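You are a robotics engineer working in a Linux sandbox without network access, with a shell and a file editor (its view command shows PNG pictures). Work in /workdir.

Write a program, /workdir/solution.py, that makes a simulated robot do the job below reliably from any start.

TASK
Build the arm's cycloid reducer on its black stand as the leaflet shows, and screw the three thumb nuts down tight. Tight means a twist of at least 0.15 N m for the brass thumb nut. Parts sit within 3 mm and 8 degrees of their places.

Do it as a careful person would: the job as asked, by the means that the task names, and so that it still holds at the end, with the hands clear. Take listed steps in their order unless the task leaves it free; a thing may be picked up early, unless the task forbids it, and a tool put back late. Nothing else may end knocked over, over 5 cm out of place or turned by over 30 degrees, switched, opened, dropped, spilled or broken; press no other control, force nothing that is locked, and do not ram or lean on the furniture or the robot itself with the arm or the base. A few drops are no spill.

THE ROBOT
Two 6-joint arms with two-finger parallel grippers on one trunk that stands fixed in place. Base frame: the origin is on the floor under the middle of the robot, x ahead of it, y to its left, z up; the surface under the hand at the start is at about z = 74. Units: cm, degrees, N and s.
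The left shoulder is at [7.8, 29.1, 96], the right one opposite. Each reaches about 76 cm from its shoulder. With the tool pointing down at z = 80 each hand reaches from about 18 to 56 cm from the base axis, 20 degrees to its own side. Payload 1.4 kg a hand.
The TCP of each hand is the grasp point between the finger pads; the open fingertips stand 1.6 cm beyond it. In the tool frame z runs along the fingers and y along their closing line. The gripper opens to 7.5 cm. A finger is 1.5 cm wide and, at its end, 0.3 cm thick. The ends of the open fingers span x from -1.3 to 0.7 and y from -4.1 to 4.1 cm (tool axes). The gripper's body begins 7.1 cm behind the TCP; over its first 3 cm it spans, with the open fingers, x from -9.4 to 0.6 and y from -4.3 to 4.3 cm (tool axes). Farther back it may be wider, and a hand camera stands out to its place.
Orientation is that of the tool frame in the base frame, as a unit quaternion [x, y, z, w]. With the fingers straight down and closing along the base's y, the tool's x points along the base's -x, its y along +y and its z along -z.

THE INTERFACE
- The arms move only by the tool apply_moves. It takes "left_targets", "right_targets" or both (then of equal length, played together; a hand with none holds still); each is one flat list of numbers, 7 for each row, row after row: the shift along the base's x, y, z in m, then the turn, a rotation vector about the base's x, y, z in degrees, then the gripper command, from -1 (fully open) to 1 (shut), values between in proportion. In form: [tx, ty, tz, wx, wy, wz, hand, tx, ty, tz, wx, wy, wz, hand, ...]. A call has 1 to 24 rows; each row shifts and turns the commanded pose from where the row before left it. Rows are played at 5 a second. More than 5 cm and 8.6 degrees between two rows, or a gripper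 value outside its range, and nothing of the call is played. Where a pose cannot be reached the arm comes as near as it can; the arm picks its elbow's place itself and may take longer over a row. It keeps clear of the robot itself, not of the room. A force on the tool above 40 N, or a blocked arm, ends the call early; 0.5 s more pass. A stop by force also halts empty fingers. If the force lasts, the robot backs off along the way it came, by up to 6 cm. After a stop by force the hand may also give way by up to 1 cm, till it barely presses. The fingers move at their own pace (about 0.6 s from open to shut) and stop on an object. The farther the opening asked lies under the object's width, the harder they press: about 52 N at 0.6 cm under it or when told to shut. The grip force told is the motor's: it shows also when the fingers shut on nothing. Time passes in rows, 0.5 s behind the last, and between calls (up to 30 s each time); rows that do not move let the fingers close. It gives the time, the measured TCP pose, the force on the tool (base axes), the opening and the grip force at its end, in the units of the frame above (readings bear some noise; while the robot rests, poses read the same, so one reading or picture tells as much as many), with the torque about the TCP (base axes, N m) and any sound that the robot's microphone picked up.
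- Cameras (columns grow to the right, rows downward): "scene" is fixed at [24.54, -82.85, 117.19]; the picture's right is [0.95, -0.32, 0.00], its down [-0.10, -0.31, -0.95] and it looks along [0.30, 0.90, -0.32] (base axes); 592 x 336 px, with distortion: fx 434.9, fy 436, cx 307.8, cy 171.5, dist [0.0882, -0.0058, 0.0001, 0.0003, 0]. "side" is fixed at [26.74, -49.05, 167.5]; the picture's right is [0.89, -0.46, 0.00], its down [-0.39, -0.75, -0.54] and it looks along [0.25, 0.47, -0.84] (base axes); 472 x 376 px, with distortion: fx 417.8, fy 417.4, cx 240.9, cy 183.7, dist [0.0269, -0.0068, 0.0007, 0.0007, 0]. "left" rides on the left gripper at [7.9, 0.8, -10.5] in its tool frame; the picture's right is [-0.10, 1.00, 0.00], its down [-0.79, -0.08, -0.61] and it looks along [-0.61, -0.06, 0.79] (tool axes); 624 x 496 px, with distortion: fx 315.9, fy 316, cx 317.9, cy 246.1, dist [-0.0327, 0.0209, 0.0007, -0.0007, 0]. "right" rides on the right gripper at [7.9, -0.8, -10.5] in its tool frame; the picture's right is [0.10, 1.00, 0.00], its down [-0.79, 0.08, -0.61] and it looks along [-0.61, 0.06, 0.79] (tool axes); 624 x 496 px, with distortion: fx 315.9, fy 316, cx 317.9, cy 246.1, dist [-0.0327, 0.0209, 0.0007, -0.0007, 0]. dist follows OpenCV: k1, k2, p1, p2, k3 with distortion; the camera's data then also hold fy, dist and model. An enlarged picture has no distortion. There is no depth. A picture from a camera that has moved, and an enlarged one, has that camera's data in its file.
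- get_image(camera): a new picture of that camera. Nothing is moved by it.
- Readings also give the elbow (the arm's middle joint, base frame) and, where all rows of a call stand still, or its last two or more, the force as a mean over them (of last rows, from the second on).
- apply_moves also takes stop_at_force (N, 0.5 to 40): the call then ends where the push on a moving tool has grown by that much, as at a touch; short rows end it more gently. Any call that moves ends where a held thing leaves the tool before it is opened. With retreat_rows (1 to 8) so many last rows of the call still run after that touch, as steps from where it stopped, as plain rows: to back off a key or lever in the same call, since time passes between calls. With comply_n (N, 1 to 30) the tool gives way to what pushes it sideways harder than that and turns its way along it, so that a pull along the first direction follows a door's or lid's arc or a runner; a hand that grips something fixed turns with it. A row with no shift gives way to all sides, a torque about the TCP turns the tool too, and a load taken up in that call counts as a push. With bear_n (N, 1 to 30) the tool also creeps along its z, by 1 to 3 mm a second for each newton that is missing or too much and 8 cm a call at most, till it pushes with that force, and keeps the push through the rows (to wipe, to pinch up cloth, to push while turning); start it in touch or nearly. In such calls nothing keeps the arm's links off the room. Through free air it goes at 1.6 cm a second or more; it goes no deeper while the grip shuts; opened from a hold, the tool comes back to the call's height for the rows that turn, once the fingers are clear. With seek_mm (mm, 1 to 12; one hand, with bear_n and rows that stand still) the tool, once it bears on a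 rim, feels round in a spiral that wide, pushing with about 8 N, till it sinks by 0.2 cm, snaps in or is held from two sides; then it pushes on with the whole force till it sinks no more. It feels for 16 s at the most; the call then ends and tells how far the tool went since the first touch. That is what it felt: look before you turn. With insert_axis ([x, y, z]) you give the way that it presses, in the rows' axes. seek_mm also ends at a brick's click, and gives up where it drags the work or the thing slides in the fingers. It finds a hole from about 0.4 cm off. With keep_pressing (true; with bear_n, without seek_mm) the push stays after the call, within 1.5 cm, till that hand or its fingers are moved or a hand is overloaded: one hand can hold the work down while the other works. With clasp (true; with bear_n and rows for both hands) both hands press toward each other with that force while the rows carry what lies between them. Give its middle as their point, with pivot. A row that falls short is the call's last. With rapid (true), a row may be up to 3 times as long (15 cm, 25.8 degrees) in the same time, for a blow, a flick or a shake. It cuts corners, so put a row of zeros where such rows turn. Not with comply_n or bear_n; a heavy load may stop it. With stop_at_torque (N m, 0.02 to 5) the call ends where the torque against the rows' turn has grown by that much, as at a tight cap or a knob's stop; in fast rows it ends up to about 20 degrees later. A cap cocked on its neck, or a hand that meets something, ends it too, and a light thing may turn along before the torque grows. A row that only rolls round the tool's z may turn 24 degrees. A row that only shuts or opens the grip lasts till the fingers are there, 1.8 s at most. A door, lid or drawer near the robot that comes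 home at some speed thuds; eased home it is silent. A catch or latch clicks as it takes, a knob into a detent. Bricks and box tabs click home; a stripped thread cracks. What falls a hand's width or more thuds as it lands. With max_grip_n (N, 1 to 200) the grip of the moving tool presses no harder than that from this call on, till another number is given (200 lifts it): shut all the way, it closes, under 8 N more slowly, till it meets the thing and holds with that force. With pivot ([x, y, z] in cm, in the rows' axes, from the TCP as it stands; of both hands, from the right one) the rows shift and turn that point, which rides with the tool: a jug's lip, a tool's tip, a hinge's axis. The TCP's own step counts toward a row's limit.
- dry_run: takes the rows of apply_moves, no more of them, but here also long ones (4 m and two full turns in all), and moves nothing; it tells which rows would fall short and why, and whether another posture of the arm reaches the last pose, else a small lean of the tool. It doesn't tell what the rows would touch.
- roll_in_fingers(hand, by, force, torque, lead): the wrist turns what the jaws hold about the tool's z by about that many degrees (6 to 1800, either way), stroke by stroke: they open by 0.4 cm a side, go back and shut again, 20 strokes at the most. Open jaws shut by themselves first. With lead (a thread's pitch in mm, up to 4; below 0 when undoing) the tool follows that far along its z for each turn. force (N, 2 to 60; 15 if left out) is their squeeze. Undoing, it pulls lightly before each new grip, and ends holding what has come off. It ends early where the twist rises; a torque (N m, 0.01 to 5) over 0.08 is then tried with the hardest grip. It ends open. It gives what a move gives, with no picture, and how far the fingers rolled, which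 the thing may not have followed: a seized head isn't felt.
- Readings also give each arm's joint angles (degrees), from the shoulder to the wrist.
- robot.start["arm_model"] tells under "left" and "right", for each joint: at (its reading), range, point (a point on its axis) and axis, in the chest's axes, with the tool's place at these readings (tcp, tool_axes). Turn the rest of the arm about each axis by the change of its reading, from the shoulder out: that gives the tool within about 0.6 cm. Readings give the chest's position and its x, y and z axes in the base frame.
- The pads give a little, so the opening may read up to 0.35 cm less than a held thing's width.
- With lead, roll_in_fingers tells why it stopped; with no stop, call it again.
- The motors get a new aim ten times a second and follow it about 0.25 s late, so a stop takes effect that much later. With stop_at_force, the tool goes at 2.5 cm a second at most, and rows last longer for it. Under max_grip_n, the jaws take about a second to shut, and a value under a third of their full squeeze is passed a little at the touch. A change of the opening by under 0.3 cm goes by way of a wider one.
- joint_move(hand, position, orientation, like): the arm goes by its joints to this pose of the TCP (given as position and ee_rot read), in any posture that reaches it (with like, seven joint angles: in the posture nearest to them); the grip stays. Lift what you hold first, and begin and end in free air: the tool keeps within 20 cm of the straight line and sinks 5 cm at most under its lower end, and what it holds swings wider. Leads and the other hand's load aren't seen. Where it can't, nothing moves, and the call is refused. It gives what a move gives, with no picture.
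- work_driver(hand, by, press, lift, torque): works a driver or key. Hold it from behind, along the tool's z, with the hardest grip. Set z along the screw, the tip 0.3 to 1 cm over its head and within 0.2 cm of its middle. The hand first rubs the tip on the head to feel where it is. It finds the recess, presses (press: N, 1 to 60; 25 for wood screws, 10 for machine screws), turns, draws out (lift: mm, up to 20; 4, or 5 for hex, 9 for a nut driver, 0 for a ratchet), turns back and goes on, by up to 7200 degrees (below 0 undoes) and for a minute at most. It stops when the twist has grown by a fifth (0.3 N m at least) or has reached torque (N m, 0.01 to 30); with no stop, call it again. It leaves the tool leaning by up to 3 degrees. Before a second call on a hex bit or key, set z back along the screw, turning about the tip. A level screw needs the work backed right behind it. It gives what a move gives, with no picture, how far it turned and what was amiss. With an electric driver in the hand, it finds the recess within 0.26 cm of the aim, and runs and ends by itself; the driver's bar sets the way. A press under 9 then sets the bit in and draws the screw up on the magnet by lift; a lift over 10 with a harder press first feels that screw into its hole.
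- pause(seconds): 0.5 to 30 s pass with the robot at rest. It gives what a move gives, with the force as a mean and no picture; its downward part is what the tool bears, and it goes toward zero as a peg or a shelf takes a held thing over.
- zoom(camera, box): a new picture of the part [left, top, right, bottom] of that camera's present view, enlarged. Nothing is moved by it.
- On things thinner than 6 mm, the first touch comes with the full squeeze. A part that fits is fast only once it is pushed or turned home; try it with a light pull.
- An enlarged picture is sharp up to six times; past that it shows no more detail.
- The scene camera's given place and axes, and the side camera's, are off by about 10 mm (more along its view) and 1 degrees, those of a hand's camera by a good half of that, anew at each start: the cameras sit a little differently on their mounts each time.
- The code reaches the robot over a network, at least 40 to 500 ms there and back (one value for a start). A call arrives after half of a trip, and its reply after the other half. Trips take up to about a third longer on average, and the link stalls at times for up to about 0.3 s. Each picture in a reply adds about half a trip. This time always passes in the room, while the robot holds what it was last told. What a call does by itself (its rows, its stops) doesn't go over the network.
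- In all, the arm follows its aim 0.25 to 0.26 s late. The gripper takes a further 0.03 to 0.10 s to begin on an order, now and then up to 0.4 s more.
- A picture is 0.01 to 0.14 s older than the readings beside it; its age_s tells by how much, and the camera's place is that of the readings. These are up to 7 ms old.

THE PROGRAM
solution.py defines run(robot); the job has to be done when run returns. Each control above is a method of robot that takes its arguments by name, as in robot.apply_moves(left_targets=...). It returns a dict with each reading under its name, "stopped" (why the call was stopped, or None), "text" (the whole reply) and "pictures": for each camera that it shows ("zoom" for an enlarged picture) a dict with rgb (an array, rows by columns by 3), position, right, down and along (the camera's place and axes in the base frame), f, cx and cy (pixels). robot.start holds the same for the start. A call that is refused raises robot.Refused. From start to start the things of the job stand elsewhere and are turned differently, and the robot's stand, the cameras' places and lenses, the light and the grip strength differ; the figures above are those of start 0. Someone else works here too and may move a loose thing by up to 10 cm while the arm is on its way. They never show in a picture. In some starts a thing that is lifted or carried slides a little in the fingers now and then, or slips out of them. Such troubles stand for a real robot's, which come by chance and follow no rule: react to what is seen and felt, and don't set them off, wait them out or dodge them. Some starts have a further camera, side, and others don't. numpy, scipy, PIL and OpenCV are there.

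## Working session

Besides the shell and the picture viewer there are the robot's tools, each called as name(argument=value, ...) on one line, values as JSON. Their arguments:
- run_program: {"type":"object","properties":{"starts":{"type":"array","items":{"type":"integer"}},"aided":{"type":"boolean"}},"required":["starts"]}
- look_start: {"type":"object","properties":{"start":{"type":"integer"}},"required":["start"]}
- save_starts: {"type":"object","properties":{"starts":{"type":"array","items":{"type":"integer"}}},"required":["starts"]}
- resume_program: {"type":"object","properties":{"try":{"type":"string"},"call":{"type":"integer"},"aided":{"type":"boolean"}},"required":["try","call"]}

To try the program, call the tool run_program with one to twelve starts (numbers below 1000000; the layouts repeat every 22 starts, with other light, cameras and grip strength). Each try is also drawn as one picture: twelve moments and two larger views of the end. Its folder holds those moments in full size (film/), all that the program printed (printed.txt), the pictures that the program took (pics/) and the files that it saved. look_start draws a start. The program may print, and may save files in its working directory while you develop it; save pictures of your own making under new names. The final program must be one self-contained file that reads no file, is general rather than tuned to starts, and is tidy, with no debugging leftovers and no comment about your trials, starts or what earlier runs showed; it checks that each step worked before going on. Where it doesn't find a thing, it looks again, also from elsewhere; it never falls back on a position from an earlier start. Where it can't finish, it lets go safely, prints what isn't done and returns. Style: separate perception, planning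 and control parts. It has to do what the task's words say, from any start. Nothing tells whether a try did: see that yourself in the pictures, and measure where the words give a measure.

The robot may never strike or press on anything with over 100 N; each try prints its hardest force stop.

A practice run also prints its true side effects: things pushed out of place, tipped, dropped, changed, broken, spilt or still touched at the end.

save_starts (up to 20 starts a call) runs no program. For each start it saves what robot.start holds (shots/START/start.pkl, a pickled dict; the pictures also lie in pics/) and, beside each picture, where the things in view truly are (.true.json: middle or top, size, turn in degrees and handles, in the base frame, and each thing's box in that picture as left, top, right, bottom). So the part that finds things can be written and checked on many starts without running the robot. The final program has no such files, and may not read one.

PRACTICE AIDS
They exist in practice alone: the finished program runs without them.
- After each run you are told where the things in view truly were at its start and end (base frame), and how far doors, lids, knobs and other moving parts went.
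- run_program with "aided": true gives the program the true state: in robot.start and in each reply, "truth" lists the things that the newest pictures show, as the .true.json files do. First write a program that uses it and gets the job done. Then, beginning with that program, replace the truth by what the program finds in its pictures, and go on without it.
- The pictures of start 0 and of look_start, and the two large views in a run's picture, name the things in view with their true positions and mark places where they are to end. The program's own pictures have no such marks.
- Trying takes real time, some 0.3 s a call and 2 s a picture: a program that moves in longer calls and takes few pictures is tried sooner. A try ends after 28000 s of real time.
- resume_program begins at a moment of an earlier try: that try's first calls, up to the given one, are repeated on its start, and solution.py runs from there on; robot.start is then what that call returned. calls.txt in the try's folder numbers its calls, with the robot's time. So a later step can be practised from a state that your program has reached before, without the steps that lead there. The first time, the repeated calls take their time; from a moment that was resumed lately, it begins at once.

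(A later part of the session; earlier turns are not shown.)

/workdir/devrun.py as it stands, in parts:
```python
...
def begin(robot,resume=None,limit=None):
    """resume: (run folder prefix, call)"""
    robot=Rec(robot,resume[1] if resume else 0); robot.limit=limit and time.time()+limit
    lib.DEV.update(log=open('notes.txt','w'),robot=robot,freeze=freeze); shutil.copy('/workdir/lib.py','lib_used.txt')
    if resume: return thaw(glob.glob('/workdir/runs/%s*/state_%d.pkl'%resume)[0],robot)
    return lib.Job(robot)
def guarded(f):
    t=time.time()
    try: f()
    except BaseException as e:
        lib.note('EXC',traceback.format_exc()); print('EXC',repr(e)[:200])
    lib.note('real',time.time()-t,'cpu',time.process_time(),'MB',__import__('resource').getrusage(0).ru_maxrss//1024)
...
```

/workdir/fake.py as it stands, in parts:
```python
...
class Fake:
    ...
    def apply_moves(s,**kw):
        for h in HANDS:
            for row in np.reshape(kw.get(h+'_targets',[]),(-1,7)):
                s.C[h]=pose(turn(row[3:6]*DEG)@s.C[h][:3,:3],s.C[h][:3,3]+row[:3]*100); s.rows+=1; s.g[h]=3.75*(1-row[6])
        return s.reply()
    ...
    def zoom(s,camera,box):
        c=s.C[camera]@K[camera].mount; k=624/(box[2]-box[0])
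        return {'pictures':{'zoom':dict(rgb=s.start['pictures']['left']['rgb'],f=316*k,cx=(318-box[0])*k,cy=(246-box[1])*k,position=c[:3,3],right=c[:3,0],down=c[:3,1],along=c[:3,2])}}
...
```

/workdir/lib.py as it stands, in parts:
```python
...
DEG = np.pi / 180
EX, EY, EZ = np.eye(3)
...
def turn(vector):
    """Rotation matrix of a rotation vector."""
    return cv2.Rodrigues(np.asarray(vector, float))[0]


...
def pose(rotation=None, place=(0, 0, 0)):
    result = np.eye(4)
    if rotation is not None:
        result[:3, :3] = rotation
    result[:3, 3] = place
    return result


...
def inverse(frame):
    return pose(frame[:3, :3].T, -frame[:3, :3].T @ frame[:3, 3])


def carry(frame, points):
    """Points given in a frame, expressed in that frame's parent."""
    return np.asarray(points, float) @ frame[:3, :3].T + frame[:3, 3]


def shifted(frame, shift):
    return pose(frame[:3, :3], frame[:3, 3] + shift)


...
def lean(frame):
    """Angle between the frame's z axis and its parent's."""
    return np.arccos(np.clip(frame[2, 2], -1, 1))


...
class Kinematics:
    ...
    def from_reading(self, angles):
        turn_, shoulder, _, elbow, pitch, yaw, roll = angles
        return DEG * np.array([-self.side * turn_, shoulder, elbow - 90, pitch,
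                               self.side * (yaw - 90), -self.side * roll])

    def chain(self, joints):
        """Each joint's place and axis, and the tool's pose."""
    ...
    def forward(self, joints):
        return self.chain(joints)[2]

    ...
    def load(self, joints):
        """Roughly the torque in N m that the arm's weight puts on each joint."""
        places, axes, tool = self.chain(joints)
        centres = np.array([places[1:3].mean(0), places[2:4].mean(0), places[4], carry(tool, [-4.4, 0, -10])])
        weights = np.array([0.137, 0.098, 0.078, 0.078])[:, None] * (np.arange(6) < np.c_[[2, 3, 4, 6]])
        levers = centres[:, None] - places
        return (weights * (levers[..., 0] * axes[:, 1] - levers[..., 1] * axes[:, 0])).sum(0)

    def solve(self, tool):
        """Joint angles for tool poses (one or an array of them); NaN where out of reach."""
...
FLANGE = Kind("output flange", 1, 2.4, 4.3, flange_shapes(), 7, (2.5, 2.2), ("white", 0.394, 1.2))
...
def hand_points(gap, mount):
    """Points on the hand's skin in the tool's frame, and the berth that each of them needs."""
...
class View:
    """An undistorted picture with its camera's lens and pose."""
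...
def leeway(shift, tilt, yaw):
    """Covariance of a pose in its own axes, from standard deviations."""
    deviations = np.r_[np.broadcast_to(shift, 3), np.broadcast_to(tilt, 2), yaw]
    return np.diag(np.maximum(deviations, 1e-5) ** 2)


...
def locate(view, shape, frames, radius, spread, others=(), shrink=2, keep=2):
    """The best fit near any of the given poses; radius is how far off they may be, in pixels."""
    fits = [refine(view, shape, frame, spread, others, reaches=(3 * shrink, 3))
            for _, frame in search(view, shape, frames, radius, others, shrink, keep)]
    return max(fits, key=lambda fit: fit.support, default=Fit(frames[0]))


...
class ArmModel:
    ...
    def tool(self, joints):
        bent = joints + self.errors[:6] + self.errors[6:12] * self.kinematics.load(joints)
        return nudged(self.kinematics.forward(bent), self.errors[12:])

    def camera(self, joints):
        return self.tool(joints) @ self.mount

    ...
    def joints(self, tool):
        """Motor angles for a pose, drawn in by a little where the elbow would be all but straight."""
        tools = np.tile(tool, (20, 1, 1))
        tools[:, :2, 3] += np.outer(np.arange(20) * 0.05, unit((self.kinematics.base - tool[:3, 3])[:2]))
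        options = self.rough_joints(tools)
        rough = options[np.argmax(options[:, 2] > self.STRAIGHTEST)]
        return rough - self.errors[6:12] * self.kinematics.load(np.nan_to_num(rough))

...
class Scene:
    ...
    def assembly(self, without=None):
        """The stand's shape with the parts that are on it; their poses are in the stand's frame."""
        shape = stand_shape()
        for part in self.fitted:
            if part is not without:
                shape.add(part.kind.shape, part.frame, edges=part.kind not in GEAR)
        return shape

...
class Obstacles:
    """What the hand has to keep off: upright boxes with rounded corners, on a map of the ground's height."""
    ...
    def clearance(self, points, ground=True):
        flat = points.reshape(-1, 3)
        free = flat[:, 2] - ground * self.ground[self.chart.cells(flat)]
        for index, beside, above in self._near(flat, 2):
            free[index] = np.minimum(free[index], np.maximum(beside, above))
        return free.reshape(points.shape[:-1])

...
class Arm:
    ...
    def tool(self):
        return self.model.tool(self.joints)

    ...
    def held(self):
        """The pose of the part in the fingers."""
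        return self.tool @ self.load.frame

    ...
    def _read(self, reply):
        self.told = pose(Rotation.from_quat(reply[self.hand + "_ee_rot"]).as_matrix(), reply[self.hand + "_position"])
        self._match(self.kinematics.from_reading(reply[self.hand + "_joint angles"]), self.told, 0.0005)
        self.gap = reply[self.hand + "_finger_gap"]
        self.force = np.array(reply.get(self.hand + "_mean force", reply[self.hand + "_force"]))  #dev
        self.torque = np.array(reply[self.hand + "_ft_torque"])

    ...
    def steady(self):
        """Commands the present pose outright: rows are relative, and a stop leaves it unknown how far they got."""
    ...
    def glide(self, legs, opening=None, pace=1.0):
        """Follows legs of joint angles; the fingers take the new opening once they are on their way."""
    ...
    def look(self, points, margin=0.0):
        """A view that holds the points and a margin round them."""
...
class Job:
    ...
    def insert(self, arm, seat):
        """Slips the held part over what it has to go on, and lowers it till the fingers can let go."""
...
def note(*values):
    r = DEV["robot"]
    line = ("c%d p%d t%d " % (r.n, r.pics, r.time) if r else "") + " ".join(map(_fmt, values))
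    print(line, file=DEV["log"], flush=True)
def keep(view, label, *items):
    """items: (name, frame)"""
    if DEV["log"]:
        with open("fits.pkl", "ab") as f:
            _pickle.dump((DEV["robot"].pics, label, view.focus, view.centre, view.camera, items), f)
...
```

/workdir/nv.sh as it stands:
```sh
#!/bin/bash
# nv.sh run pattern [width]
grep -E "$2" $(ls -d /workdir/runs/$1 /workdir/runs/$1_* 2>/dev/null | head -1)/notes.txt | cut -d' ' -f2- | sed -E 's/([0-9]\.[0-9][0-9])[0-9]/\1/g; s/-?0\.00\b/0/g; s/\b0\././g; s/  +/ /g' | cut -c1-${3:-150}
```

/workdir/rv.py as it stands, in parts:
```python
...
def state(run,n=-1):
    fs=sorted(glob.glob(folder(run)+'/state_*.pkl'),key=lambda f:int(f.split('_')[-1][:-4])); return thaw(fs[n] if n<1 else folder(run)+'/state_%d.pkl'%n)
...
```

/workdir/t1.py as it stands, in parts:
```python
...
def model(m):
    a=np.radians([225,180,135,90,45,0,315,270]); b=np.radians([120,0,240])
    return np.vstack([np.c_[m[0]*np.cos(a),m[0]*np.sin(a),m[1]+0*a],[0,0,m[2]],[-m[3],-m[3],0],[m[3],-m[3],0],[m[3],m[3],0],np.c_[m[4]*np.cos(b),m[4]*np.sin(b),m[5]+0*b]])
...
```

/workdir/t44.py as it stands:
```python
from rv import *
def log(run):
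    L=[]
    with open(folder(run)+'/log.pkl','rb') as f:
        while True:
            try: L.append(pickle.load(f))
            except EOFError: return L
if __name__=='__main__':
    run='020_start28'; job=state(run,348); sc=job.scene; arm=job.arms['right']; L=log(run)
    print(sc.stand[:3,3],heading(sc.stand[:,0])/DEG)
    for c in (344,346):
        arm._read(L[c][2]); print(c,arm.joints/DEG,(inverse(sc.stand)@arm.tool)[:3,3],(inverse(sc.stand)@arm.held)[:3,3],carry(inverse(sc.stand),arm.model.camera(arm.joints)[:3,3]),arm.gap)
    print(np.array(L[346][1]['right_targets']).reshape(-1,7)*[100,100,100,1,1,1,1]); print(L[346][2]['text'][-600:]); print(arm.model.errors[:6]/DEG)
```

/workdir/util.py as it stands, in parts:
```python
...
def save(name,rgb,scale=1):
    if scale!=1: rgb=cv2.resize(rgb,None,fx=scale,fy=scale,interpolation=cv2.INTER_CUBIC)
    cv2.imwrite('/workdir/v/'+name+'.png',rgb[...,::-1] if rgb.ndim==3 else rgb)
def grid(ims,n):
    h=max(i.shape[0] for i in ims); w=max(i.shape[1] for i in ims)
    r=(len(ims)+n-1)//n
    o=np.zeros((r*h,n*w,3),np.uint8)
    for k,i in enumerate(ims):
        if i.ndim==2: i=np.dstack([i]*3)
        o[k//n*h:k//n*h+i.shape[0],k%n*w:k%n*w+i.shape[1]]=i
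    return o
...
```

```bash
cd /workdir; python t44.py | head -24; sed -n 343,350p runs/020_start28/calls.txt | cut -c1-150; ./nv.sh 021_start28 . 200 | head -20; cat > t54.py <<'E'
from t44 import *
run='020_start28'; job=state(run,348); sc=job.scene; arm=job.arms['right']; L=log(run)
arm._read(L[344][2]); aim=arm.told; ob=Obstacles(sc); P,b=hand_points(2.4,arm.model.mount); F=carry(arm.load.frame,FLANGE.shape.points)
for r in np.array(L[346][1]['right_targets']).reshape(-1,7):
    aim=pose(turn(r[3:6]*DEG)@aim[:3,:3],aim[:3,3]+100*r[:3]); q=arm.kinematics.solve(aim); T=arm.model.tool(q)
    c=ob.clearance(carry(T,P)); print((q/DEG).round(),(inverse(sc.stand)@T@arm.load.frame)[:3,3].round(1),c.min().round(1),P[c.argmin()].round(),ob.clearance(carry(T,F)).min().round(1),carry(inverse(sc.stand)@T,[9,-.8,-12.3]).round(1))
E
python t54.py
```

```text
[ 47.537 -21.409  80.198] -43.11182192280155
344 [ 19.774  76.409 -62.797  43.098   1.289  -3.515] [ 2.682 23.621  0.788] [ 3.148 24.771 -3.561] [-1.03  11.469  3.281] 2.38
346 [  4.826  14.705  28.99   13.298  16.612 -23.211] [ 0.172 -0.569  7.953] [0.578 0.841 3.675] [ -1.497 -13.275   9.808] 2.38
[[-0.12  -0.88   0.44   0.05   0.47   0.72   0.547]
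 [-0.68  -1.6    1.32   0.07   0.26   0.94   0.547]
 [-1.05  -1.65   1.21   0.11   0.21   0.94   0.547]
 [-1.42  -1.67   1.08   0.15   0.17   0.94   0.547]
 [-1.77  -1.66   0.93   0.17   0.12   0.93   0.547]
 [-2.11  -1.61   0.74   0.21   0.07   0.92   0.547]
 [-2.41  -1.54   0.54   0.24   0.02   0.92   0.547]
 [-2.7   -1.43   0.31   0.26  -0.03   0.91   0.547]
 [-2.97  -1.32   0.25   0.29  -0.09   0.91   0.547]
 [-3.29  -1.21   0.21   0.33  -0.14   0.91   0.547]
 [-1.33  -0.43  -0.11   0.13  -0.07   0.36   0.547]
 [-0.28  -0.02  -1.54  -0.14   1.69  -0.     0.547]
 [-0.02  -0.    -0.44   0.    -0.    -0.     0.547]
 [ 0.    -0.     0.     0.    -0.    -0.     0.547]]
-0.02]
left_finger_gap: 7.49
left_grip_force: 0.1
left_joint angles: [-52.8, 8.3, 0.0, 91.7, 66.9, 88.7, 1.4]
left_elbow: [9.49, 34.61, 122.12]
right_position: [45.75, -23.54, 86.76]
right_ee_rot: [-0.27, 0.91, 0.092, 0.299]
343 639.9 s apply_moves
344 641.5 s apply_moves
345 641.8 s zoom
346 645.7 s apply_moves
347 646.0 s zoom
348 646.8 s zoom
349 648.1 s joint_move
350 649.5 s apply_moves
p0 t647 pause (4.81 15.20 29.88 16.28 16.51 -23.20) (-6.34 -.15 -1.08) (.01 -.09 0)
p1 t649 pause (4.83 15.22 29.41 16.30 16.50 -23.19) (-5.86 .42 -1.1) (.05 -.04 .05)
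p2 t653 pause (4.82 15.26 29.31 16.33 16.5 -23.19) (-5.74 .05 -.83) (.01 -.07 .04)
p3 t657 pause (4.78 15.32 29.23 16.32 16.48 -23.21) (-5.23 .03 -.75) (.03 -.06 .04)
p4 t657 real 25.18 cpu .94 MB 114
[ 19.  75. -60.  43.   2.  -5.] [ 3.7 24.  -3.1] 4.7 [1. 2. 2.] 2.1 [-1.5  9.   5.4]
[ 17.  68. -50.  40.   4.  -7.] [ 4.4 22.4 -1.8] 2.0 [ 10.  -0. -12.] 3.4 [-0.6  7.3  6.8]
[ 16.  62. -41.  37.   5.  -9.] [ 4.8 20.4 -0.6] 8.3 [1. 2. 2.] 5.3 [0.1 5.3 8. ]
[ 14.  55. -31.  34.   7. -11.] [ 5.  18.2  0.5] 9.4 [1. 2. 2.] 6.7 [0.6 3.  9.1]
[ 13.  49. -22.  31.   8. -13.] [ 5.  15.8  1.4] 10.3 [1. 2. 2.] 5.8 [ 0.8  0.5 10.1]
[ 11.  43. -13.  29.  10. -15.] [ 4.7 13.1  2.2] 8.8 [1. 2. 1.] 8.4 [ 0.7 -2.2 10.8]
[ 10.  37.  -3.  26.  11. -17.] [ 4.1 10.3  2.7] 6.7 [1. 2. 1.] 9.0 [ 0.3 -5.1 11.4]
[  9.  31.   6.  23.  12. -19.] [3.2 7.3 3.1] 4.7 [1. 2. 2.] 2.4 [-0.3 -8.1 11.7]
[  7.  24.  15.  21.  14. -21.] [2.1 4.3 3.3] 12.2 [1. 2. 2.] 1.6 [ -1.2 -11.2  11.9]
[  5.  17.  24.  19.  15. -23.] [0.7 1.1 3.5] 12.4 [1. 2. 2.] 1.3 [ -2.4 -14.5  12. ]
[  5.  15.  28.  18.  16. -23.] [ 0.  -0.1  3.4] 12.3 [1. 2. 2.] 1.4 [ -2.9 -15.8  11.9]
[  5.  17.  28.  17.  16. -23.] [-0.2 -0.4  1.8] 3.6 [1. 2. 0.] 0.5 [ -3.  -15.9  10.7]
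[  5.  18.  29.  16.  16. -23.] [-0.2 -0.4  1.3] 1.7 [ 1. -2.  2.] 0.3 [ -3.  -15.9  10.2]
[  5.  18.  29.  16.  16. -23.] [-0.2 -0.4  1.3] 1.7 [ 1. -2.  2.] 0.3 [ -3.  -15.9  10.2]
```

```bash
cd /workdir; cat > solution.py <<'E'
import sys; sys.path.insert(0,'/workdir')
from devrun import *
from lib import *
def run(robot):
    job=begin(robot,('020_start28',348),600); robot=job.robot; arm=job.arms['right']
    L=[]
    with open('/workdir/runs/020_start28/log.pkl','rb') as g:
        for i in range(347): L.append(pickle.load(g))
    R=np.array(L[346][1]['right_targets']).reshape(-1,7)
    def f():
        for a,b in ((0,7),(7,11),(11,14)):
            r=robot.apply_moves(right_targets=R[a:b].ravel().tolist()); arm._read(r)
            note(b,arm.joints/DEG,arm.force,arm.torque,arm.gap,r['stopped'],(inverse(job.scene.stand)@arm.held)[:3,3])
            keep(arm.look(arm.held[:3,3],100),'x',(FLANGE.name,arm.held),('stand',job.scene.stand))
    guarded(f)
E
```

```text
(no output)
```

resume_program(try="020_start28", call=345)

```text
start 28: the program ran to its end; ended at 649 s after 6 calls; force stops 0; side effects: cyc flange is still touched; picture: runs/024_start28/film.png
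truly, at the start (base frame, cm): eccentric cam middle [65.1, 6.3, 74.5], turned 31.0 degrees; small red bearing middle [48.5, 11.2, 74.5], turned 58.0 degrees; lobed disc middle [33.9, -9.8, 74.5], turned -6.0 degrees; bronze roller middle [40.7, -42.8, 74.9], turned -70.0 degrees; bronze roller middle [58.5, -35.6, 74.9], turned 66.0 degrees; bronze roller middle [35.7, -18.1, 74.6], turned 49.0 degrees; bronze roller middle [27.0, -21.9, 74.9], turned -101.0 degrees; bronze roller middle [35.3, -37.9, 74.9], turned -157.0 degrees; bronze roller middle [56.4, -28.2, 74.9], turned 30.0 degrees; bronze roller middle [39.1, -57.1, 74.9], turned -66.0 degrees; bronze roller middle [42.5, -48.1, 74.9], turned -144.0 degrees; output flange middle [63.9, -8.4, 76.1], turned 61.0 degrees; large black bearing middle [45.0, 2.2, 74.5], turned -111.0 degrees; reducer cover middle [77.3, -19.1, 75.0], turned -75.0 degrees; white spacer middle [35.6, -27.3, 74.9], turned 49.0 degrees; white spacer middle [17.2, -47.7, 74.9], turned -84.0 degrees
truly, at the end (base frame, cm): eccentric cam middle [45.4, -23.1, 80.7], turned -135.0 degrees; small red bearing middle [45.4, -23.1, 80.7], turned 27.0 degrees; lobed disc middle [45.4, -23.0, 80.7], turned -84.0 degrees; bronze roller middle [48.0, -25.4, 81.1], turned -40.0 degrees; bronze roller middle [49.0, -23.0, 81.1], turned 78.0 degrees; bronze roller middle [48.0, -20.6, 81.1], turned -68.0 degrees; bronze roller middle [43.2, -25.4, 81.1], turned -138.0 degrees; bronze roller middle [42.2, -23.0, 81.1], turned -135.0 degrees; bronze roller middle [45.6, -19.6, 81.1], turned -13.0 degrees; bronze roller middle [45.6, -26.4, 81.1], turned -25.0 degrees; bronze roller middle [43.2, -20.6, 81.1], turned -110.0 degrees; output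 flange middle [46.7, -22.1, 86.7], turned 131.0 degrees; large black bearing middle [45.0, 2.2, 74.5], turned -111.0 degrees; reducer cover middle [77.3, -19.1, 75.0], turned -75.0 degrees; white spacer middle [35.6, -27.3, 74.9], turned 49.0 degrees; white spacer middle [17.2, -47.7, 74.9], turned -84.0 degrees
```

```bash
cd /workdir; ./nv.sh 024 . 200; python rv.py 024 x .7
```

```text
p0 t644 7 (10.82 36.16 -4.46 18.33 12.59 -15.89) (1.2 2.7 -3.1) (.1 -.22 -.06) 2.41 None (5.06 14.31 5.75)
p1 t646 11 (4.90 14.60 27.20 18.30 15.99 -22.69) (2.9 1.2 -1.6) (.01 -.1 -.05) 2.41 None (-.01 -.03 3.71)
p2 t648 14 (4.84 15.90 28.16 17.37 16.00 -23.09) (-.1 .9 .5) (-.03 .07 .02) 2.41 None (-.26 -.45 2.43)
p3 t648 real 13.03 cpu .84 MB 115
```

View /workdir/v/a.png

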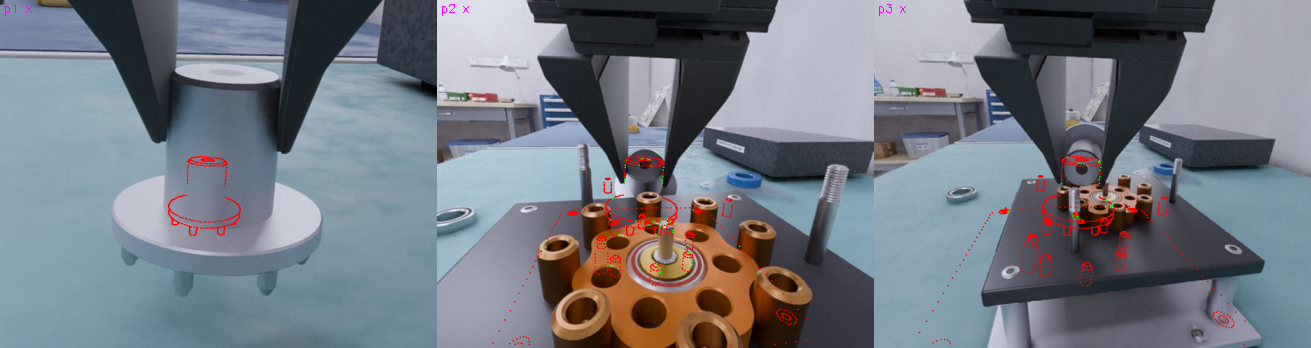

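```bash
cd /workdir; ls runs/024_start28/pics runs/024_start28/film; python - <<'E'
from rv import *
import json
for f in sorted(glob.glob('runs/024_start28/pics/*zoom.json')): j=json.load(open(f)); print(f[-14:],{k:j[k] for k in ('position','along','f') if k in j})
fs=sorted(glob.glob('runs/024_start28/film/*.png')); ims=[cv2.imread(f)[...,::-1] for f in fs]; print(ims[0].shape)
save('a',grid([cv2.resize(i,None,fx=440/i.shape[1],fy=440/i.shape[1],interpolation=cv2.INTER_AREA) for i in ims[:9]],3))
E
```

```text
runs/024_start28/film:
00_0s.png
01_21s.png
02_55s.png
03_86s.png
04_119s.png
05_154s.png
06_207s.png
07_264s.png
08_327s.png
09_407s.png
10_538s.png
11_649s.png

runs/024_start28/pics:
392_zoom.json
392_zoom.png
394_zoom.json
394_zoom.png
396_zoom.json
396_zoom.png
398_zoom.json
398_zoom.png
/392_zoom.json {'position': [53.4, -14.32, 84.04], 'along': [0.8424, 0.4249, -0.3314], 'f': 921.5}
/394_zoom.json {'position': [47.04, -24.96, 91.79], 'along': [0.8084, 0.5566, -0.1915], 'f': 312.2}
/396_zoom.json {'position': [33.98, -31.16, 90.82], 'along': [0.7509, 0.5638, -0.3438], 'f': 312.2}
/398_zoom.json {'position': [34.5, -31.18, 90.37], 'along': [0.7519, 0.5654, -0.3391], 'f': 312.2}
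(400, 640, 3)
```

View /workdir/v/a.png

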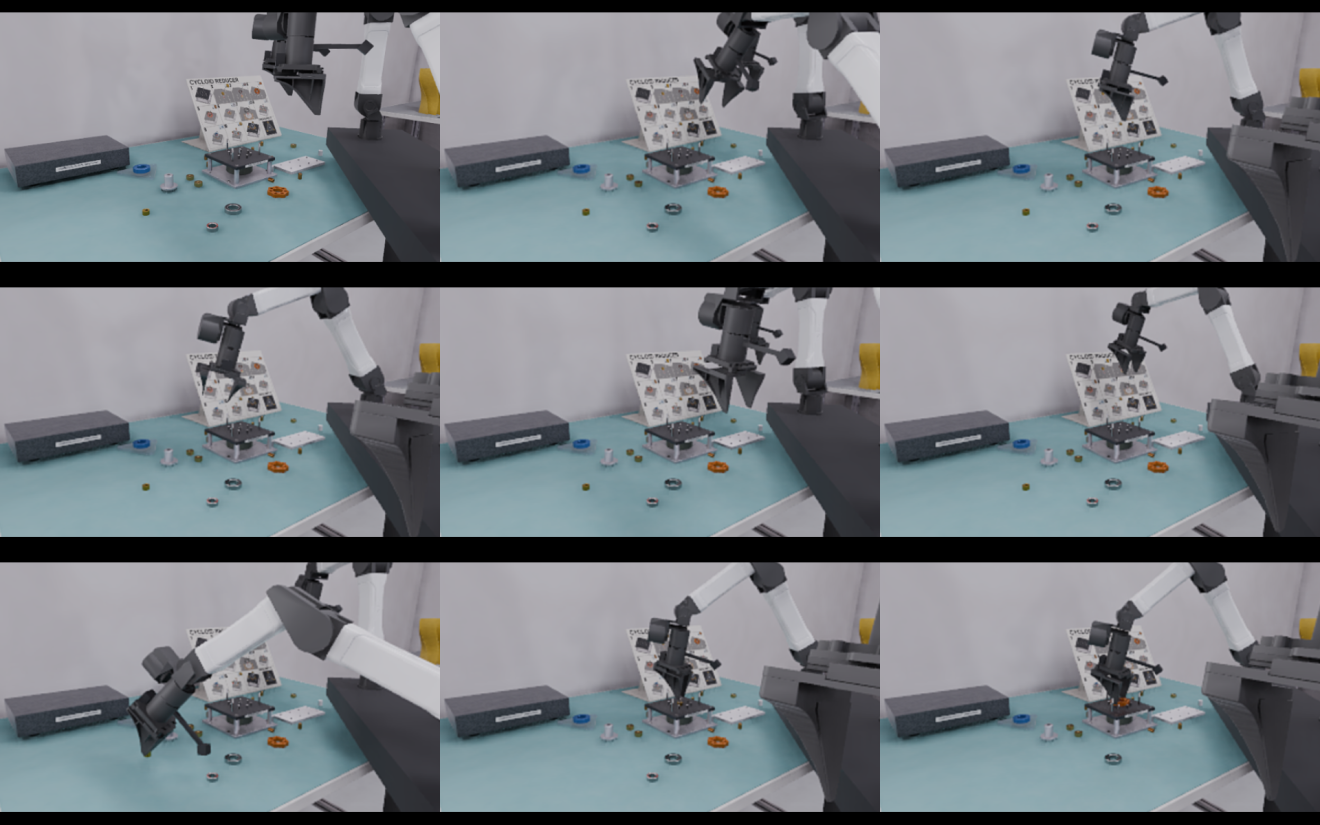

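```bash
cd /workdir; cat > t55.py <<'E'
from t44 import *
import json,lib
lib.note=lambda *a:None
job=state('020_start28',348); sc=job.scene; arm=job.arms['right']; L=log('024_start28'); A=sc.assembly()
print('errors',(arm.model.errors[:12]/DEG).round(2))
for n,c,guess in ((394,1,(0,-9,6.5)),(396,3,(-3,-17,7)),(398,5,(-3,-16,10))):
    arm._read(L[c][2]); j=json.load(open(f'runs/024_start28/pics/{n}_zoom.json')); j['rgb']=cv2.imread(f'runs/024_start28/pics/{n}_zoom.png')[...,::-1]
    cam=arm.model.camera(arm.joints); v=View(j,cam); e=carry(inverse(sc.stand),v.eye)
    G=[shifted(sc.stand,sc.stand[:3,:3]@(e-guess-d)) for d in itertools.product((-1,0,1),(-3,-2,-1,0,1,2),(-2,-1,0,1))]
    f=locate(v,A,G,40,leeway(2,.1,.1),[arm.fingers],shrink=3,keep=8); true=sc.stand@inverse(f.frame)@cam
    print(n,round(f.support,2),'believed',e.round(1),'true',(inverse(sc.stand)@true)[:3,3].round(1),'read',(arm.joints/DEG).round(1),'true-read',((arm.model.joints(true@inverse(arm.model.mount))-arm.joints)/DEG).round(1))
L=log('020_start28')
for c in range(336,347):
    if 'right_ee_rot' in L[c][2]:
        r=L[c][2]; arm._read(r); raw=arm.kinematics.from_reading(r['right_joint angles']); print(c,(raw/DEG).round(1),((arm.joints-raw)/DEG).round(2),(arm.kinematics.forward(raw)-arm.told)[:3,3].round(2),r['right_elbow'],(arm.kinematics.chain(raw)[0][2]).round(2))
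E
python t55.py
```

```text
errors [ 1.92 -1.36  0.23 -5.42 -0.02  1.44  0.    0.07 -0.01  0.18  0.21 -0.  ]
394 0.17 believed [ 2.4 -0.2 10.6] true [ 0.2 -7.1  4.6] read [ 10.8  36.2  -4.5  18.3  12.6 -15.9] true-read [ -3.   -7.1  27.  -19.3   2.1  -2.3]
396 0.33 believed [ -2.  -13.8  10.6] true [ -5.3 -19.6   1.7] read [  4.9  14.6  27.2  18.3  16.  -22.7] true-read [ -2.2   0.8  25.3 -26.1   3.2  -4. ]
398 0.59 believed [ -2.1 -14.1   9.6] true [ -2.2 -14.1   9.6] read [  4.8  15.9  28.2  17.4  16.  -23.1] true-read [ 0.1  0.1 -0.2  0.3 -0.2  0.2]
336 [ 12.3  41.2 -13.1  53.7  -1.6   3.1] [-0.03  0.02  0.01 -0.01 -0.03 -0.01] [-0.    0.03  0.02] [25.0, -25.91, 115.9] [ 24.94 -25.87 115.86]
338 [ 20.2  70.  -52.4  38.7   1.7  -3.2] [-0.02 -0.04  0.01  0.03 -0.02 -0.01] [-0.    0.03 -0.04] [31.19, -20.72, 104.99] [ 31.16 -20.74 105.03]
340 [ 19.7  76.8 -59.3  37.8   1.4  -3.5] [ 0.02  0.02  0.04  0.04 -0.01 -0.01] [ 0.04 -0.    0.05] [32.11, -20.69, 101.99] [ 32.08 -20.66 102.03]
341 [ 19.9  77.2 -58.4  38.    1.7  -3.2] [ 0.02  0.04  0.03  0.01 -0.01  0.  ] [ 0.03 -0.01  0.06] [32.1, -20.49, 101.81] [ 32.09 -20.56 101.85]
342 [ 19.7  76.6 -57.1  37.3   1.5  -3.5] [-0.02  0.02  0.   -0.01 -0.02 -0.  ] [-0.01  0.03  0.02] [32.09, -20.68, 102.11] [ 32.06 -20.67 102.12]
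343 [ 19.8  76.7 -57.3  37.4   1.3  -3.5] [-0.04  0.03 -0.   -0.02 -0.01 -0.02] [-0.02  0.05  0.03] [32.09, -20.59, 102.1] [ 32.05 -20.62 102.07]
344 [ 19.8  76.4 -62.8  43.1   1.3  -3.5] [-0.03  0.01  0.   -0.   -0.01 -0.01] [-0.01  0.03  0.01] [32.0, -20.59, 102.18] [ 32.02 -20.63 102.21]
346 [  4.8  14.7  29.   13.3  16.6 -23.2] [ 0.03  0.01 -0.01 -0.    0.01 -0.01] [-0.   -0.02 -0.  ] [14.7, -29.3, 121.49] [ 14.67 -29.27 121.54]
```

```bash
cd /workdir; cat > solution.py <<'E'
import sys; sys.path.insert(0,'/workdir')
from devrun import *
from lib import *
def run(robot):
    job=begin(robot,('020_start28',348),600); robot=job.robot; arm=job.arms['right']; robot.pics=1
    L=[]
    with open('/workdir/runs/020_start28/log.pkl','rb') as g:
        for i in range(347): L.append(pickle.load(g))
    R=np.array(L[346][1]['right_targets']).reshape(-1,7)
    def f():
        for a,b in ((0,1),(1,2),(2,3),(3,5),(5,7),(7,11)):
            r=robot.apply_moves(right_targets=np.repeat(R[a:b]/[3,3,3,3,3,3,1],3,0).ravel().tolist()); arm._read(r)
            note(b,arm.joints/DEG,arm.force,arm.torque,arm.gap,r['stopped'],(inverse(job.scene.stand)@arm.held)[:3,3])
            keep(arm.look(arm.held[:3,3],100),'x',(FLANGE.name,arm.held),('stand',job.scene.stand))
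            t=robot.zoom(camera='scene',box=[150,100,450,270]); robot.pics
            note('   truth',[(x['name'],{k:v for k,v in x.items() if k not in('name','box','size')}) for x in t.get('truth',[]) if 'flange' in x['name']],'believed',carry(arm.tool,arm.load.centre))
    guarded(f)
E
```

```text
(no output)
```

resume_program(try="020_start28", call=345, aided=true)

```text
start 28: the program ran to its end; ended at 659 s after 18 calls; force stops 0; side effects: cyc flange is still touched; picture: runs/025_start28/film.png
truly, at the start (base frame, cm): eccentric cam middle [65.1, 6.3, 74.5], turned 31.0 degrees; small red bearing middle [48.5, 11.2, 74.5], turned 58.0 degrees; lobed disc middle [33.9, -9.8, 74.5], turned -6.0 degrees; bronze roller middle [40.7, -42.8, 74.9], turned -70.0 degrees; bronze roller middle [58.5, -35.6, 74.9], turned 66.0 degrees; bronze roller middle [35.7, -18.1, 74.6], turned 49.0 degrees; bronze roller middle [27.0, -21.9, 74.9], turned -101.0 degrees; bronze roller middle [35.3, -37.9, 74.9], turned -157.0 degrees; bronze roller middle [56.4, -28.2, 74.9], turned 30.0 degrees; bronze roller middle [39.1, -57.1, 74.9], turned -66.0 degrees; bronze roller middle [42.5, -48.1, 74.9], turned -144.0 degrees; output flange middle [63.9, -8.4, 76.1], turned 61.0 degrees; large black bearing middle [45.0, 2.2, 74.5], turned -111.0 degrees; reducer cover middle [77.3, -19.1, 75.0], turned -75.0 degrees; white spacer middle [35.6, -27.3, 74.9], turned 49.0 degrees; white spacer middle [17.2, -47.7, 74.9], turned -84.0 degrees
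truly, at the end (base frame, cm): eccentric cam middle [45.4, -23.1, 80.7], turned -135.0 degrees; small red bearing middle [45.4, -23.1, 80.7], turned 27.0 degrees; lobed disc middle [45.4, -23.0, 80.7], turned -84.0 degrees; bronze roller middle [48.0, -25.4, 81.1], turned -40.0 degrees; bronze roller middle [49.0, -23.0, 81.1], turned 78.0 degrees; bronze roller middle [48.0, -20.6, 81.1], turned -58.0 degrees; bronze roller middle [43.2, -25.4, 81.1], turned -138.0 degrees; bronze roller middle [42.2, -23.0, 81.1], turned -135.0 degrees; bronze roller middle [45.6, -19.6, 81.1], turned -13.0 degrees; bronze roller middle [45.6, -26.4, 81.1], turned -25.0 degrees; bronze roller middle [43.2, -20.6, 81.1], turned -110.0 degrees; output flange middle [45.3, -23.0, 86.2], turned 70.0 degrees; large black bearing middle [45.0, 2.2, 74.5], turned -111.0 degrees; reducer cover middle [77.3, -19.1, 75.0], turned -75.0 degrees; white spacer middle [35.6, -27.3, 74.9], turned 49.0 degrees; white spacer middle [17.2, -47.7, 74.9], turned -84.0 degrees
```

```bash
cd /workdir; ./nv.sh 025 . 250; python rv.py 025 x .6
```

```text
p1 t643 1 (18.98 73.83 -58.30 42.26 2.21 -4.50) (-6.3 -2.3 -2.2) (-.02 -.08 -.1) 2.38 None (3.41 23.75 -3.47)
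p3 t643 truth [[output flange {'centre': [63.3, -9.1, 78.8], 'yaw': 62.0, 'tilt': 1, 'foot_top_z': [76.6, 81.0]}]] believed (66.31 -6.40 78.93)
p3 t645 2 (17.62 67.56 -49.30 38.51 3.21 -6.49) (-.1 .7 -1.3) (.02 -.12 -.06) 2.38 None (4.40 22.64 -1.71)
p5 t645 truth [[output flange {'centre': [63.2, -10.5, 80.0], 'yaw': 62.0, 'tilt': 1, 'foot_top_z': [77.8, 82.3]}]] believed (65.43 -8.14 79.79)
p5 t648 3 (16.09 61.64 -39.13 36.55 5.00 -8.40) (8 3.4 -2.5) (-.04 0 -.05) 2.38 None (4.37 19.95 -1.54)
p7 t648 truth [[output flange {'centre': [62.1, -12.2, 80.6], 'yaw': 64.0, 'tilt': 3, 'foot_top_z': [78.3, 82.9]}]] believed (64.23 -9.87 80.58)
p7 t651 5 (13.19 49.41 -22.69 32.69 7.70 -11.99) (11.1 2.7 -.7) (-.04 .09 -.06) 2.38 None (4.67 15.60 1.29)
p9 t651 truth [[output flange {'centre': [59.7, -15.3, 83.7], 'yaw': 65.0, 'tilt': 2, 'foot_top_z': [81.4, 85.9]}]] believed (61.67 -13.14 83.67)
p9 t654 7 (10.14 36.71 -4.10 27.29 10.61 -16.00) (7.1 1.3 0) (-.07 .11 -.06) 2.38 None (3.85 10.11 2.82)
p11 t654 truth [[output flange {'centre': [55.4, -18.6, 85.2], 'yaw': 67.0, 'tilt': 2, 'foot_top_z': [82.9, 87.4]}]] believed (57.31 -16.64 85.23)
p11 t658 11 (5.01 14.62 26.58 19.77 15.87 -22.7) (4.1 .8 .1) (-.05 .08 -.09) 2.38 None (-.21 -.22 3.77)
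p13 t658 truth [[output flange {'centre': [45.3, -23.0, 86.2], 'yaw': 70.0, 'tilt': 1, 'foot_top_z': [84.0, 88.4]}]] believed (47.29 -21.39 86.20)
p13 t658 real 35.62 cpu .56 MB 118
```

```bash
cd /workdir; cat > solution.py <<'E'
import sys; sys.path.insert(0,'/workdir')
from devrun import *
from lib import *
def run(robot):
    job=begin(robot,('020_start28',348),900); robot=job.robot; arm=job.arms['right']; robot.pics=1
    L=[]
    with open('/workdir/runs/020_start28/log.pkl','rb') as g:
        for i in range(347): L.append(pickle.load(g))
    arm._read(L[344][2]); a=arm.joints-[0,6*DEG,0,0,0,0]; b=DEG*np.array([5,9,28,18,16,-23.])
    def check(tag):
        t=robot.zoom(camera='scene',box=[100,50,500,277])
        note(tag,arm.joints/DEG,[(x['centre']-carry(arm.tool,arm.load.centre),x['tilt']) for x in t.get('truth',[]) if 'flange' in x['name']])
    def f():
        arm.steady(); check('start')
        for elbow,pace in ((-62.8,.6),(-62.8,1),(-62.8,1.25),(-66,1)):
            a[2]=elbow*DEG
            arm.glide([a[None]],pace=.4); check('out')
            arm.glide([np.linspace(a,a+.7*(b-a),20)[1:]],pace=pace); check('in %s %s'%(elbow,pace))
    guarded(f)
E
```

```text
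(no output)
```

resume_program(try="020_start28", call=345, aided=true)

```text
start 28: the program ran to its end; ended at 650 s after 5 calls; force stops 0; side effects: cyc flange is still touched; picture: runs/026_start28/film.png
truly, at the start (base frame, cm): eccentric cam middle [65.1, 6.3, 74.5], turned 31.0 degrees; small red bearing middle [48.5, 11.2, 74.5], turned 58.0 degrees; lobed disc middle [33.9, -9.8, 74.5], turned -6.0 degrees; bronze roller middle [40.7, -42.8, 74.9], turned -70.0 degrees; bronze roller middle [58.5, -35.6, 74.9], turned 66.0 degrees; bronze roller middle [35.7, -18.1, 74.6], turned 49.0 degrees; bronze roller middle [27.0, -21.9, 74.9], turned -101.0 degrees; bronze roller middle [35.3, -37.9, 74.9], turned -157.0 degrees; bronze roller middle [56.4, -28.2, 74.9], turned 30.0 degrees; bronze roller middle [39.1, -57.1, 74.9], turned -66.0 degrees; bronze roller middle [42.5, -48.1, 74.9], turned -144.0 degrees; output flange middle [63.9, -8.4, 76.1], turned 61.0 degrees; large black bearing middle [45.0, 2.2, 74.5], turned -111.0 degrees; reducer cover middle [77.3, -19.1, 75.0], turned -75.0 degrees; white spacer middle [35.6, -27.3, 74.9], turned 49.0 degrees; white spacer middle [17.2, -47.7, 74.9], turned -84.0 degrees
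truly, at the end (base frame, cm): eccentric cam middle [45.4, -23.1, 80.7], turned -135.0 degrees; small red bearing middle [45.4, -23.1, 80.7], turned 27.0 degrees; lobed disc middle [45.4, -23.0, 80.7], turned -84.0 degrees; bronze roller middle [48.0, -25.4, 81.1], turned -40.0 degrees; bronze roller middle [49.0, -23.0, 81.1], turned 78.0 degrees; bronze roller middle [48.0, -20.6, 81.1], turned -58.0 degrees; bronze roller middle [43.2, -25.4, 81.1], turned -138.0 degrees; bronze roller middle [42.2, -23.0, 81.1], turned -135.0 degrees; bronze roller middle [45.6, -19.6, 81.1], turned -13.0 degrees; bronze roller middle [45.6, -26.4, 81.1], turned -25.0 degrees; bronze roller middle [43.2, -20.6, 81.1], turned -110.0 degrees; output flange middle [49.4, -19.9, 84.5], turned 68.0 degrees; large black bearing middle [45.0, 2.2, 74.5], turned -111.0 degrees; reducer cover middle [77.3, -19.1, 75.0], turned -75.0 degrees; white spacer middle [35.6, -27.3, 74.9], turned 49.0 degrees; white spacer middle [17.2, -47.7, 74.9], turned -84.0 degrees
EXC Setback('stopped in row 13 (right hand): the arm was blocked; the commanded pose is now the measured one')
```

```bash
cd /workdir; ./nv.sh 026 . 250
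```

```text
p2 t643 start (19.81 75.69 -60.90 42.1 1.28 -3.51) [[(-3.29 -3.1 .05) 1]]
p2 t645 glide right 7 miss (.10 .84 -1.38 .08 -.10 0) (-.22 -.17 .02) F (-8.8 -2.4 -2.7)
p3 t645 out (19.67 69.56 -61.41 43.01 1.39 -3.51) [[(-3.36 -2.96 -.03) 6]]
p3 t650 STOPPED time: 650.0
[25.78, 55.32, 99.36]
[-.45, .88, .04, .10]
[-.4, -.6, -.1]
[.05, -.02, .02]
7.49
.2
angles: [-52.8, 8.3, .0, 91.7, 66.9, 88.8, 1.4]
[9.5, 34.6, 122.09]
[54.28, -19.7, 91.06]
[-.25, .90, .07, .33]
[-6.3, -.9, -3.8]
[.01, -.01, -.01]
2.38
51.1
angles: [9.5, 25.9, .0, 94.9, 20.5, 78.1, -17.1]
[19.31, -27.8, 119.82]
joints allow a turn about the tool's z of: [140.0, -100.0]
position: [-.01, .03, 96.01]
axes: [[1.0, .0, .0], [.0, 1.0, .0], [.0, .0, 1.0]]
so far: 1
in row 13 (right hand): the arm was blocked; the commanded pose is now the measured one
p3 t650 EXC Traceback (most recent call last):
 File "/workdir/devrun.py", line 44, in guarded
 try: f()
 ~^^
 File "solution.py", line 18, in f
 arm.glide([np.linspace(a,a+.7*(b-a),20)[1:]],pace=pace); check('in %s %s'%(elbow,pace))
 ~~~~~~~~~^^^^^^^^^^^^^^^^^^^^^^^^^^^^^^^^^^^^^^^^^^^^^^
 File "/workdir/lib.py", line 1567, in glide
 self.play(self.led(path[1:] + path[-1:]), openings)
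 ~~~~~~~~~^^^^^^^^^^^^^^^^^^^^^^^^^^^^^^^^^^^^^^^^^^
 File "/workdir/lib.py", line 1538, in play
 raise Setback(trouble)
stopped in row 13 (right hand): the arm was blocked; the commanded pose is now the measured one
p3 t650 real 10.96 cpu .39 MB 106
```

```bash
cd /workdir; cat > solution.py <<'E'
import sys; sys.path.insert(0,'/workdir')
from devrun import *
from lib import *
def run(robot):
    job=begin(robot,('020_start28',348),900); robot=job.robot; arm=job.arms['right']; robot.pics=1
    arm._read(robot.start) if 'right_ee_rot' in robot.start else arm._read(robot.pause(seconds=.5))
    def check(tag):
        t=robot.zoom(camera='scene',box=[100,50,500,277])
        note(tag,arm.joints[1:4]/DEG,[(turn(-EZ*arm.joints[0])@(x['centre']-carry(arm.tool,arm.load.centre)),x['tilt']) for x in t.get('truth',[]) if 'flange' in x['name']],lean(arm.held)/DEG,turn(-EZ*arm.joints[0])@arm.force)
    def f():
        check('start'); arm._read(robot.pause(seconds=4)); check('wait'); arm.steady(); check('steady')
        for elbow in (-56,-50,-42,-30,-42,-48,-52,-55,-58,-61,-64,-67):
            q=DEG*np.array([19.8,70-(elbow+61)/2,elbow,43-(elbow+61)/2,1.3,-3.5])
            arm.glide([q[None]],pace=.3); check('at %d'%elbow); arm._read(robot.pause(seconds=4)); check('   wait')
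    guarded(f)
E
```

```text
(no output)
```

resume_program(try="020_start28", call=345, aided=true)

```text
start 28: the program ran to its end; ended at 740 s after 53 calls; force stops 0; side effects: cyc flange is still touched; picture: runs/027_start28/film.png
truly, at the start (base frame, cm): eccentric cam middle [65.1, 6.3, 74.5], turned 31.0 degrees; small red bearing middle [48.5, 11.2, 74.5], turned 58.0 degrees; lobed disc middle [33.9, -9.8, 74.5], turned -6.0 degrees; bronze roller middle [40.7, -42.8, 74.9], turned -70.0 degrees; bronze roller middle [58.5, -35.6, 74.9], turned 66.0 degrees; bronze roller middle [35.7, -18.1, 74.6], turned 49.0 degrees; bronze roller middle [27.0, -21.9, 74.9], turned -101.0 degrees; bronze roller middle [35.3, -37.9, 74.9], turned -157.0 degrees; bronze roller middle [56.4, -28.2, 74.9], turned 30.0 degrees; bronze roller middle [39.1, -57.1, 74.9], turned -66.0 degrees; bronze roller middle [42.5, -48.1, 74.9], turned -144.0 degrees; output flange middle [63.9, -8.4, 76.1], turned 61.0 degrees; large black bearing middle [45.0, 2.2, 74.5], turned -111.0 degrees; reducer cover middle [77.3, -19.1, 75.0], turned -75.0 degrees; white spacer middle [35.6, -27.3, 74.9], turned 49.0 degrees; white spacer middle [17.2, -47.7, 74.9], turned -84.0 degrees
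truly, at the end (base frame, cm): small red bearing middle [45.4, -23.1, 80.7], turned 27.0 degrees; lobed disc middle [45.4, -23.0, 80.7], turned -84.0 degrees; bronze roller middle [48.0, -25.4, 81.1], turned -40.0 degrees; bronze roller middle [49.0, -23.0, 81.1], turned 78.0 degrees; bronze roller middle [48.0, -20.6, 81.1], turned -58.0 degrees; bronze roller middle [43.2, -25.4, 81.1], turned -138.0 degrees; bronze roller middle [42.2, -23.0, 81.1], turned -135.0 degrees; bronze roller middle [45.6, -19.6, 81.1], turned -13.0 degrees; bronze roller middle [45.6, -26.4, 81.1], turned -25.0 degrees; bronze roller middle [43.2, -20.6, 81.1], turned -110.0 degrees; output flange middle [63.0, -8.6, 83.3], turned 61.0 degrees; large black bearing middle [45.0, 2.2, 74.5], turned -111.0 degrees; reducer cover middle [77.3, -19.1, 75.0], turned -75.0 degrees; white spacer middle [35.6, -27.3, 74.9], turned 49.0 degrees; white spacer middle [17.2, -47.7, 74.9], turned -84.0 degrees; brass thumb nut middle [59.7, -16.0, 74.7], turned -169.0 degrees
```

```bash
cd /workdir; ./nv.sh 027 '^c' 250 | grep -v glide
```

```text
p2 t641 start (76.42 -62.49 43.09) [[(-4.05 -1.74 -.07) 0]] .17 (7.81 .16 -1.2)
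p3 t647 wait (76.37 -62.41 43.09) [[(-4.03 -1.73 -.06) 0]] .20 (7.89 -.11 -1.51)
p4 t648 steady (76.41 -62.37 43.62) [[(-4.1 -1.71 -.08) 1]] .78 (5.8 .46 -.3)
p5 t651 at -56 (67.86 -54.52 40.58) [[(-3.13 -1.78 .38) 4]] 2.98 (-3.47 .08 -3)
p6 t656 wait (67.44 -54.51 40.11) [[(-3.32 -1.79 -.08) 4]] 3.86 (-7.7 -.04 -2.81)
p7 t658 at -50 (65.42 -50.39 38.00) [[(-3.04 -1.77 -.02) 4]] 3.87 (-1.22 .44 -2.2)
p8 t664 wait (65.43 -50.5 38.07) [[(-2.95 -1.81 -.06) 4]] 3.89 (-1.46 -.15 -2.16)
p9 t666 at -42 (61.30 -41.97 34.12) [[(-2.53 -1.67 .16) 4]] 3.46 (13.35 .19 -1)
p10 t672 wait (61.15 -42.05 34.06) [[(-2.63 -1.64 .03) 4]] 3.75 (4.63 .06 -1.16)
p11 t674 at -30 (55.01 -29.97 28.21) [[(-2.43 -1.78 0) 3]] 3.71 (6.70 .01 -.5)
p12 t680 wait (54.96 -29.90 28.19) [[(-2.38 -1.71 -0) 3]] 3.71 (6.83 -.28 -.84)
p13 t682 at -42 (61.02 -42.20 34.58) [[(-2.71 -1.46 0) 3]] 3.54 (-9.29 .45 -1.5)
p14 t687 wait (61.06 -42.31 34.60) [[(-2.68 -1.57 -.01) 3]] 3.58 (-8.04 .28 -1.04)
p15 t690 at -48 (63.88 -48.03 37.69) [[(-2.83 -1.83 .02) 3]] 3.37 (-7.31 -.22 -.6)
p16 t695 wait (63.89 -48.05 37.65) [[(-2.85 -1.85 .01) 3]] 3.42 (-6.55 -.23 -.84)
p17 t698 at -52 (66.43 -53.41 39.82) [[(-3.53 -1.62 -.72) 3]] 4.06 (10.66 .43 .2)
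p18 t703 wait (66.34 -52.21 39.55) [[(-3.09 -1.61 -.06) 3]] 3.22 (-6.19 .30 -1.13)
p19 t705 at -55 (69.1 -57.6 42.60) [[(-3.25 -1.91 -.14) 3]] 2.79 (6.92 .03 .4)
p20 t710 wait (69.09 -57.52 42.57) [[(-3.33 -1.89 -.1) 3]] 2.75 (6.51 -.38 .38)
p21 t712 at -58 (68.90 -58.87 42.44) [[(-3.61 -1.61 -.17) 4]] 4.41 (2.97 0 -.6)
p22 t718 wait (68.87 -58.88 42.44) [[(-3.53 -1.61 -.21) 4]] 4.45 (2.97 .33 -1.17)
p23 t719 at -61 (72.69 -63.78 46.42) [[(-3.23 -1.85 .68) 3]] 1.55 (9.55 -.05 -.2)
p24 t725 wait (72.61 -63.16 45.94) [[(-4.07 -1.88 -.20) 1]] 1.50 (8.52 -.14 -.46)
p25 t727 at -64 (73.69 -67.3 47.30) [[(-3.90 -1.67 .93) 5]] 3.19 (10.76 -.77 -1.2)
p26 t732 wait (73.10 -66.78 46.52) [[(-4.82 -1.75 -.46) 4]] 4.03 (8.33 .23 -1.09)
p27 t734 at -67 (75.15 -70.29 48.55) [[(-4.73 -1.96 .25) 5]] 3.47 (8.05 -.37 -2.3)
p28 t739 wait (75.05 -69.78 47.98) [[(-5.54 -1.93 -.54) 3]] 3.62 (6.64 -.14 -2.07)
p28 t739 real 127.13 cpu .74 MB 106
```

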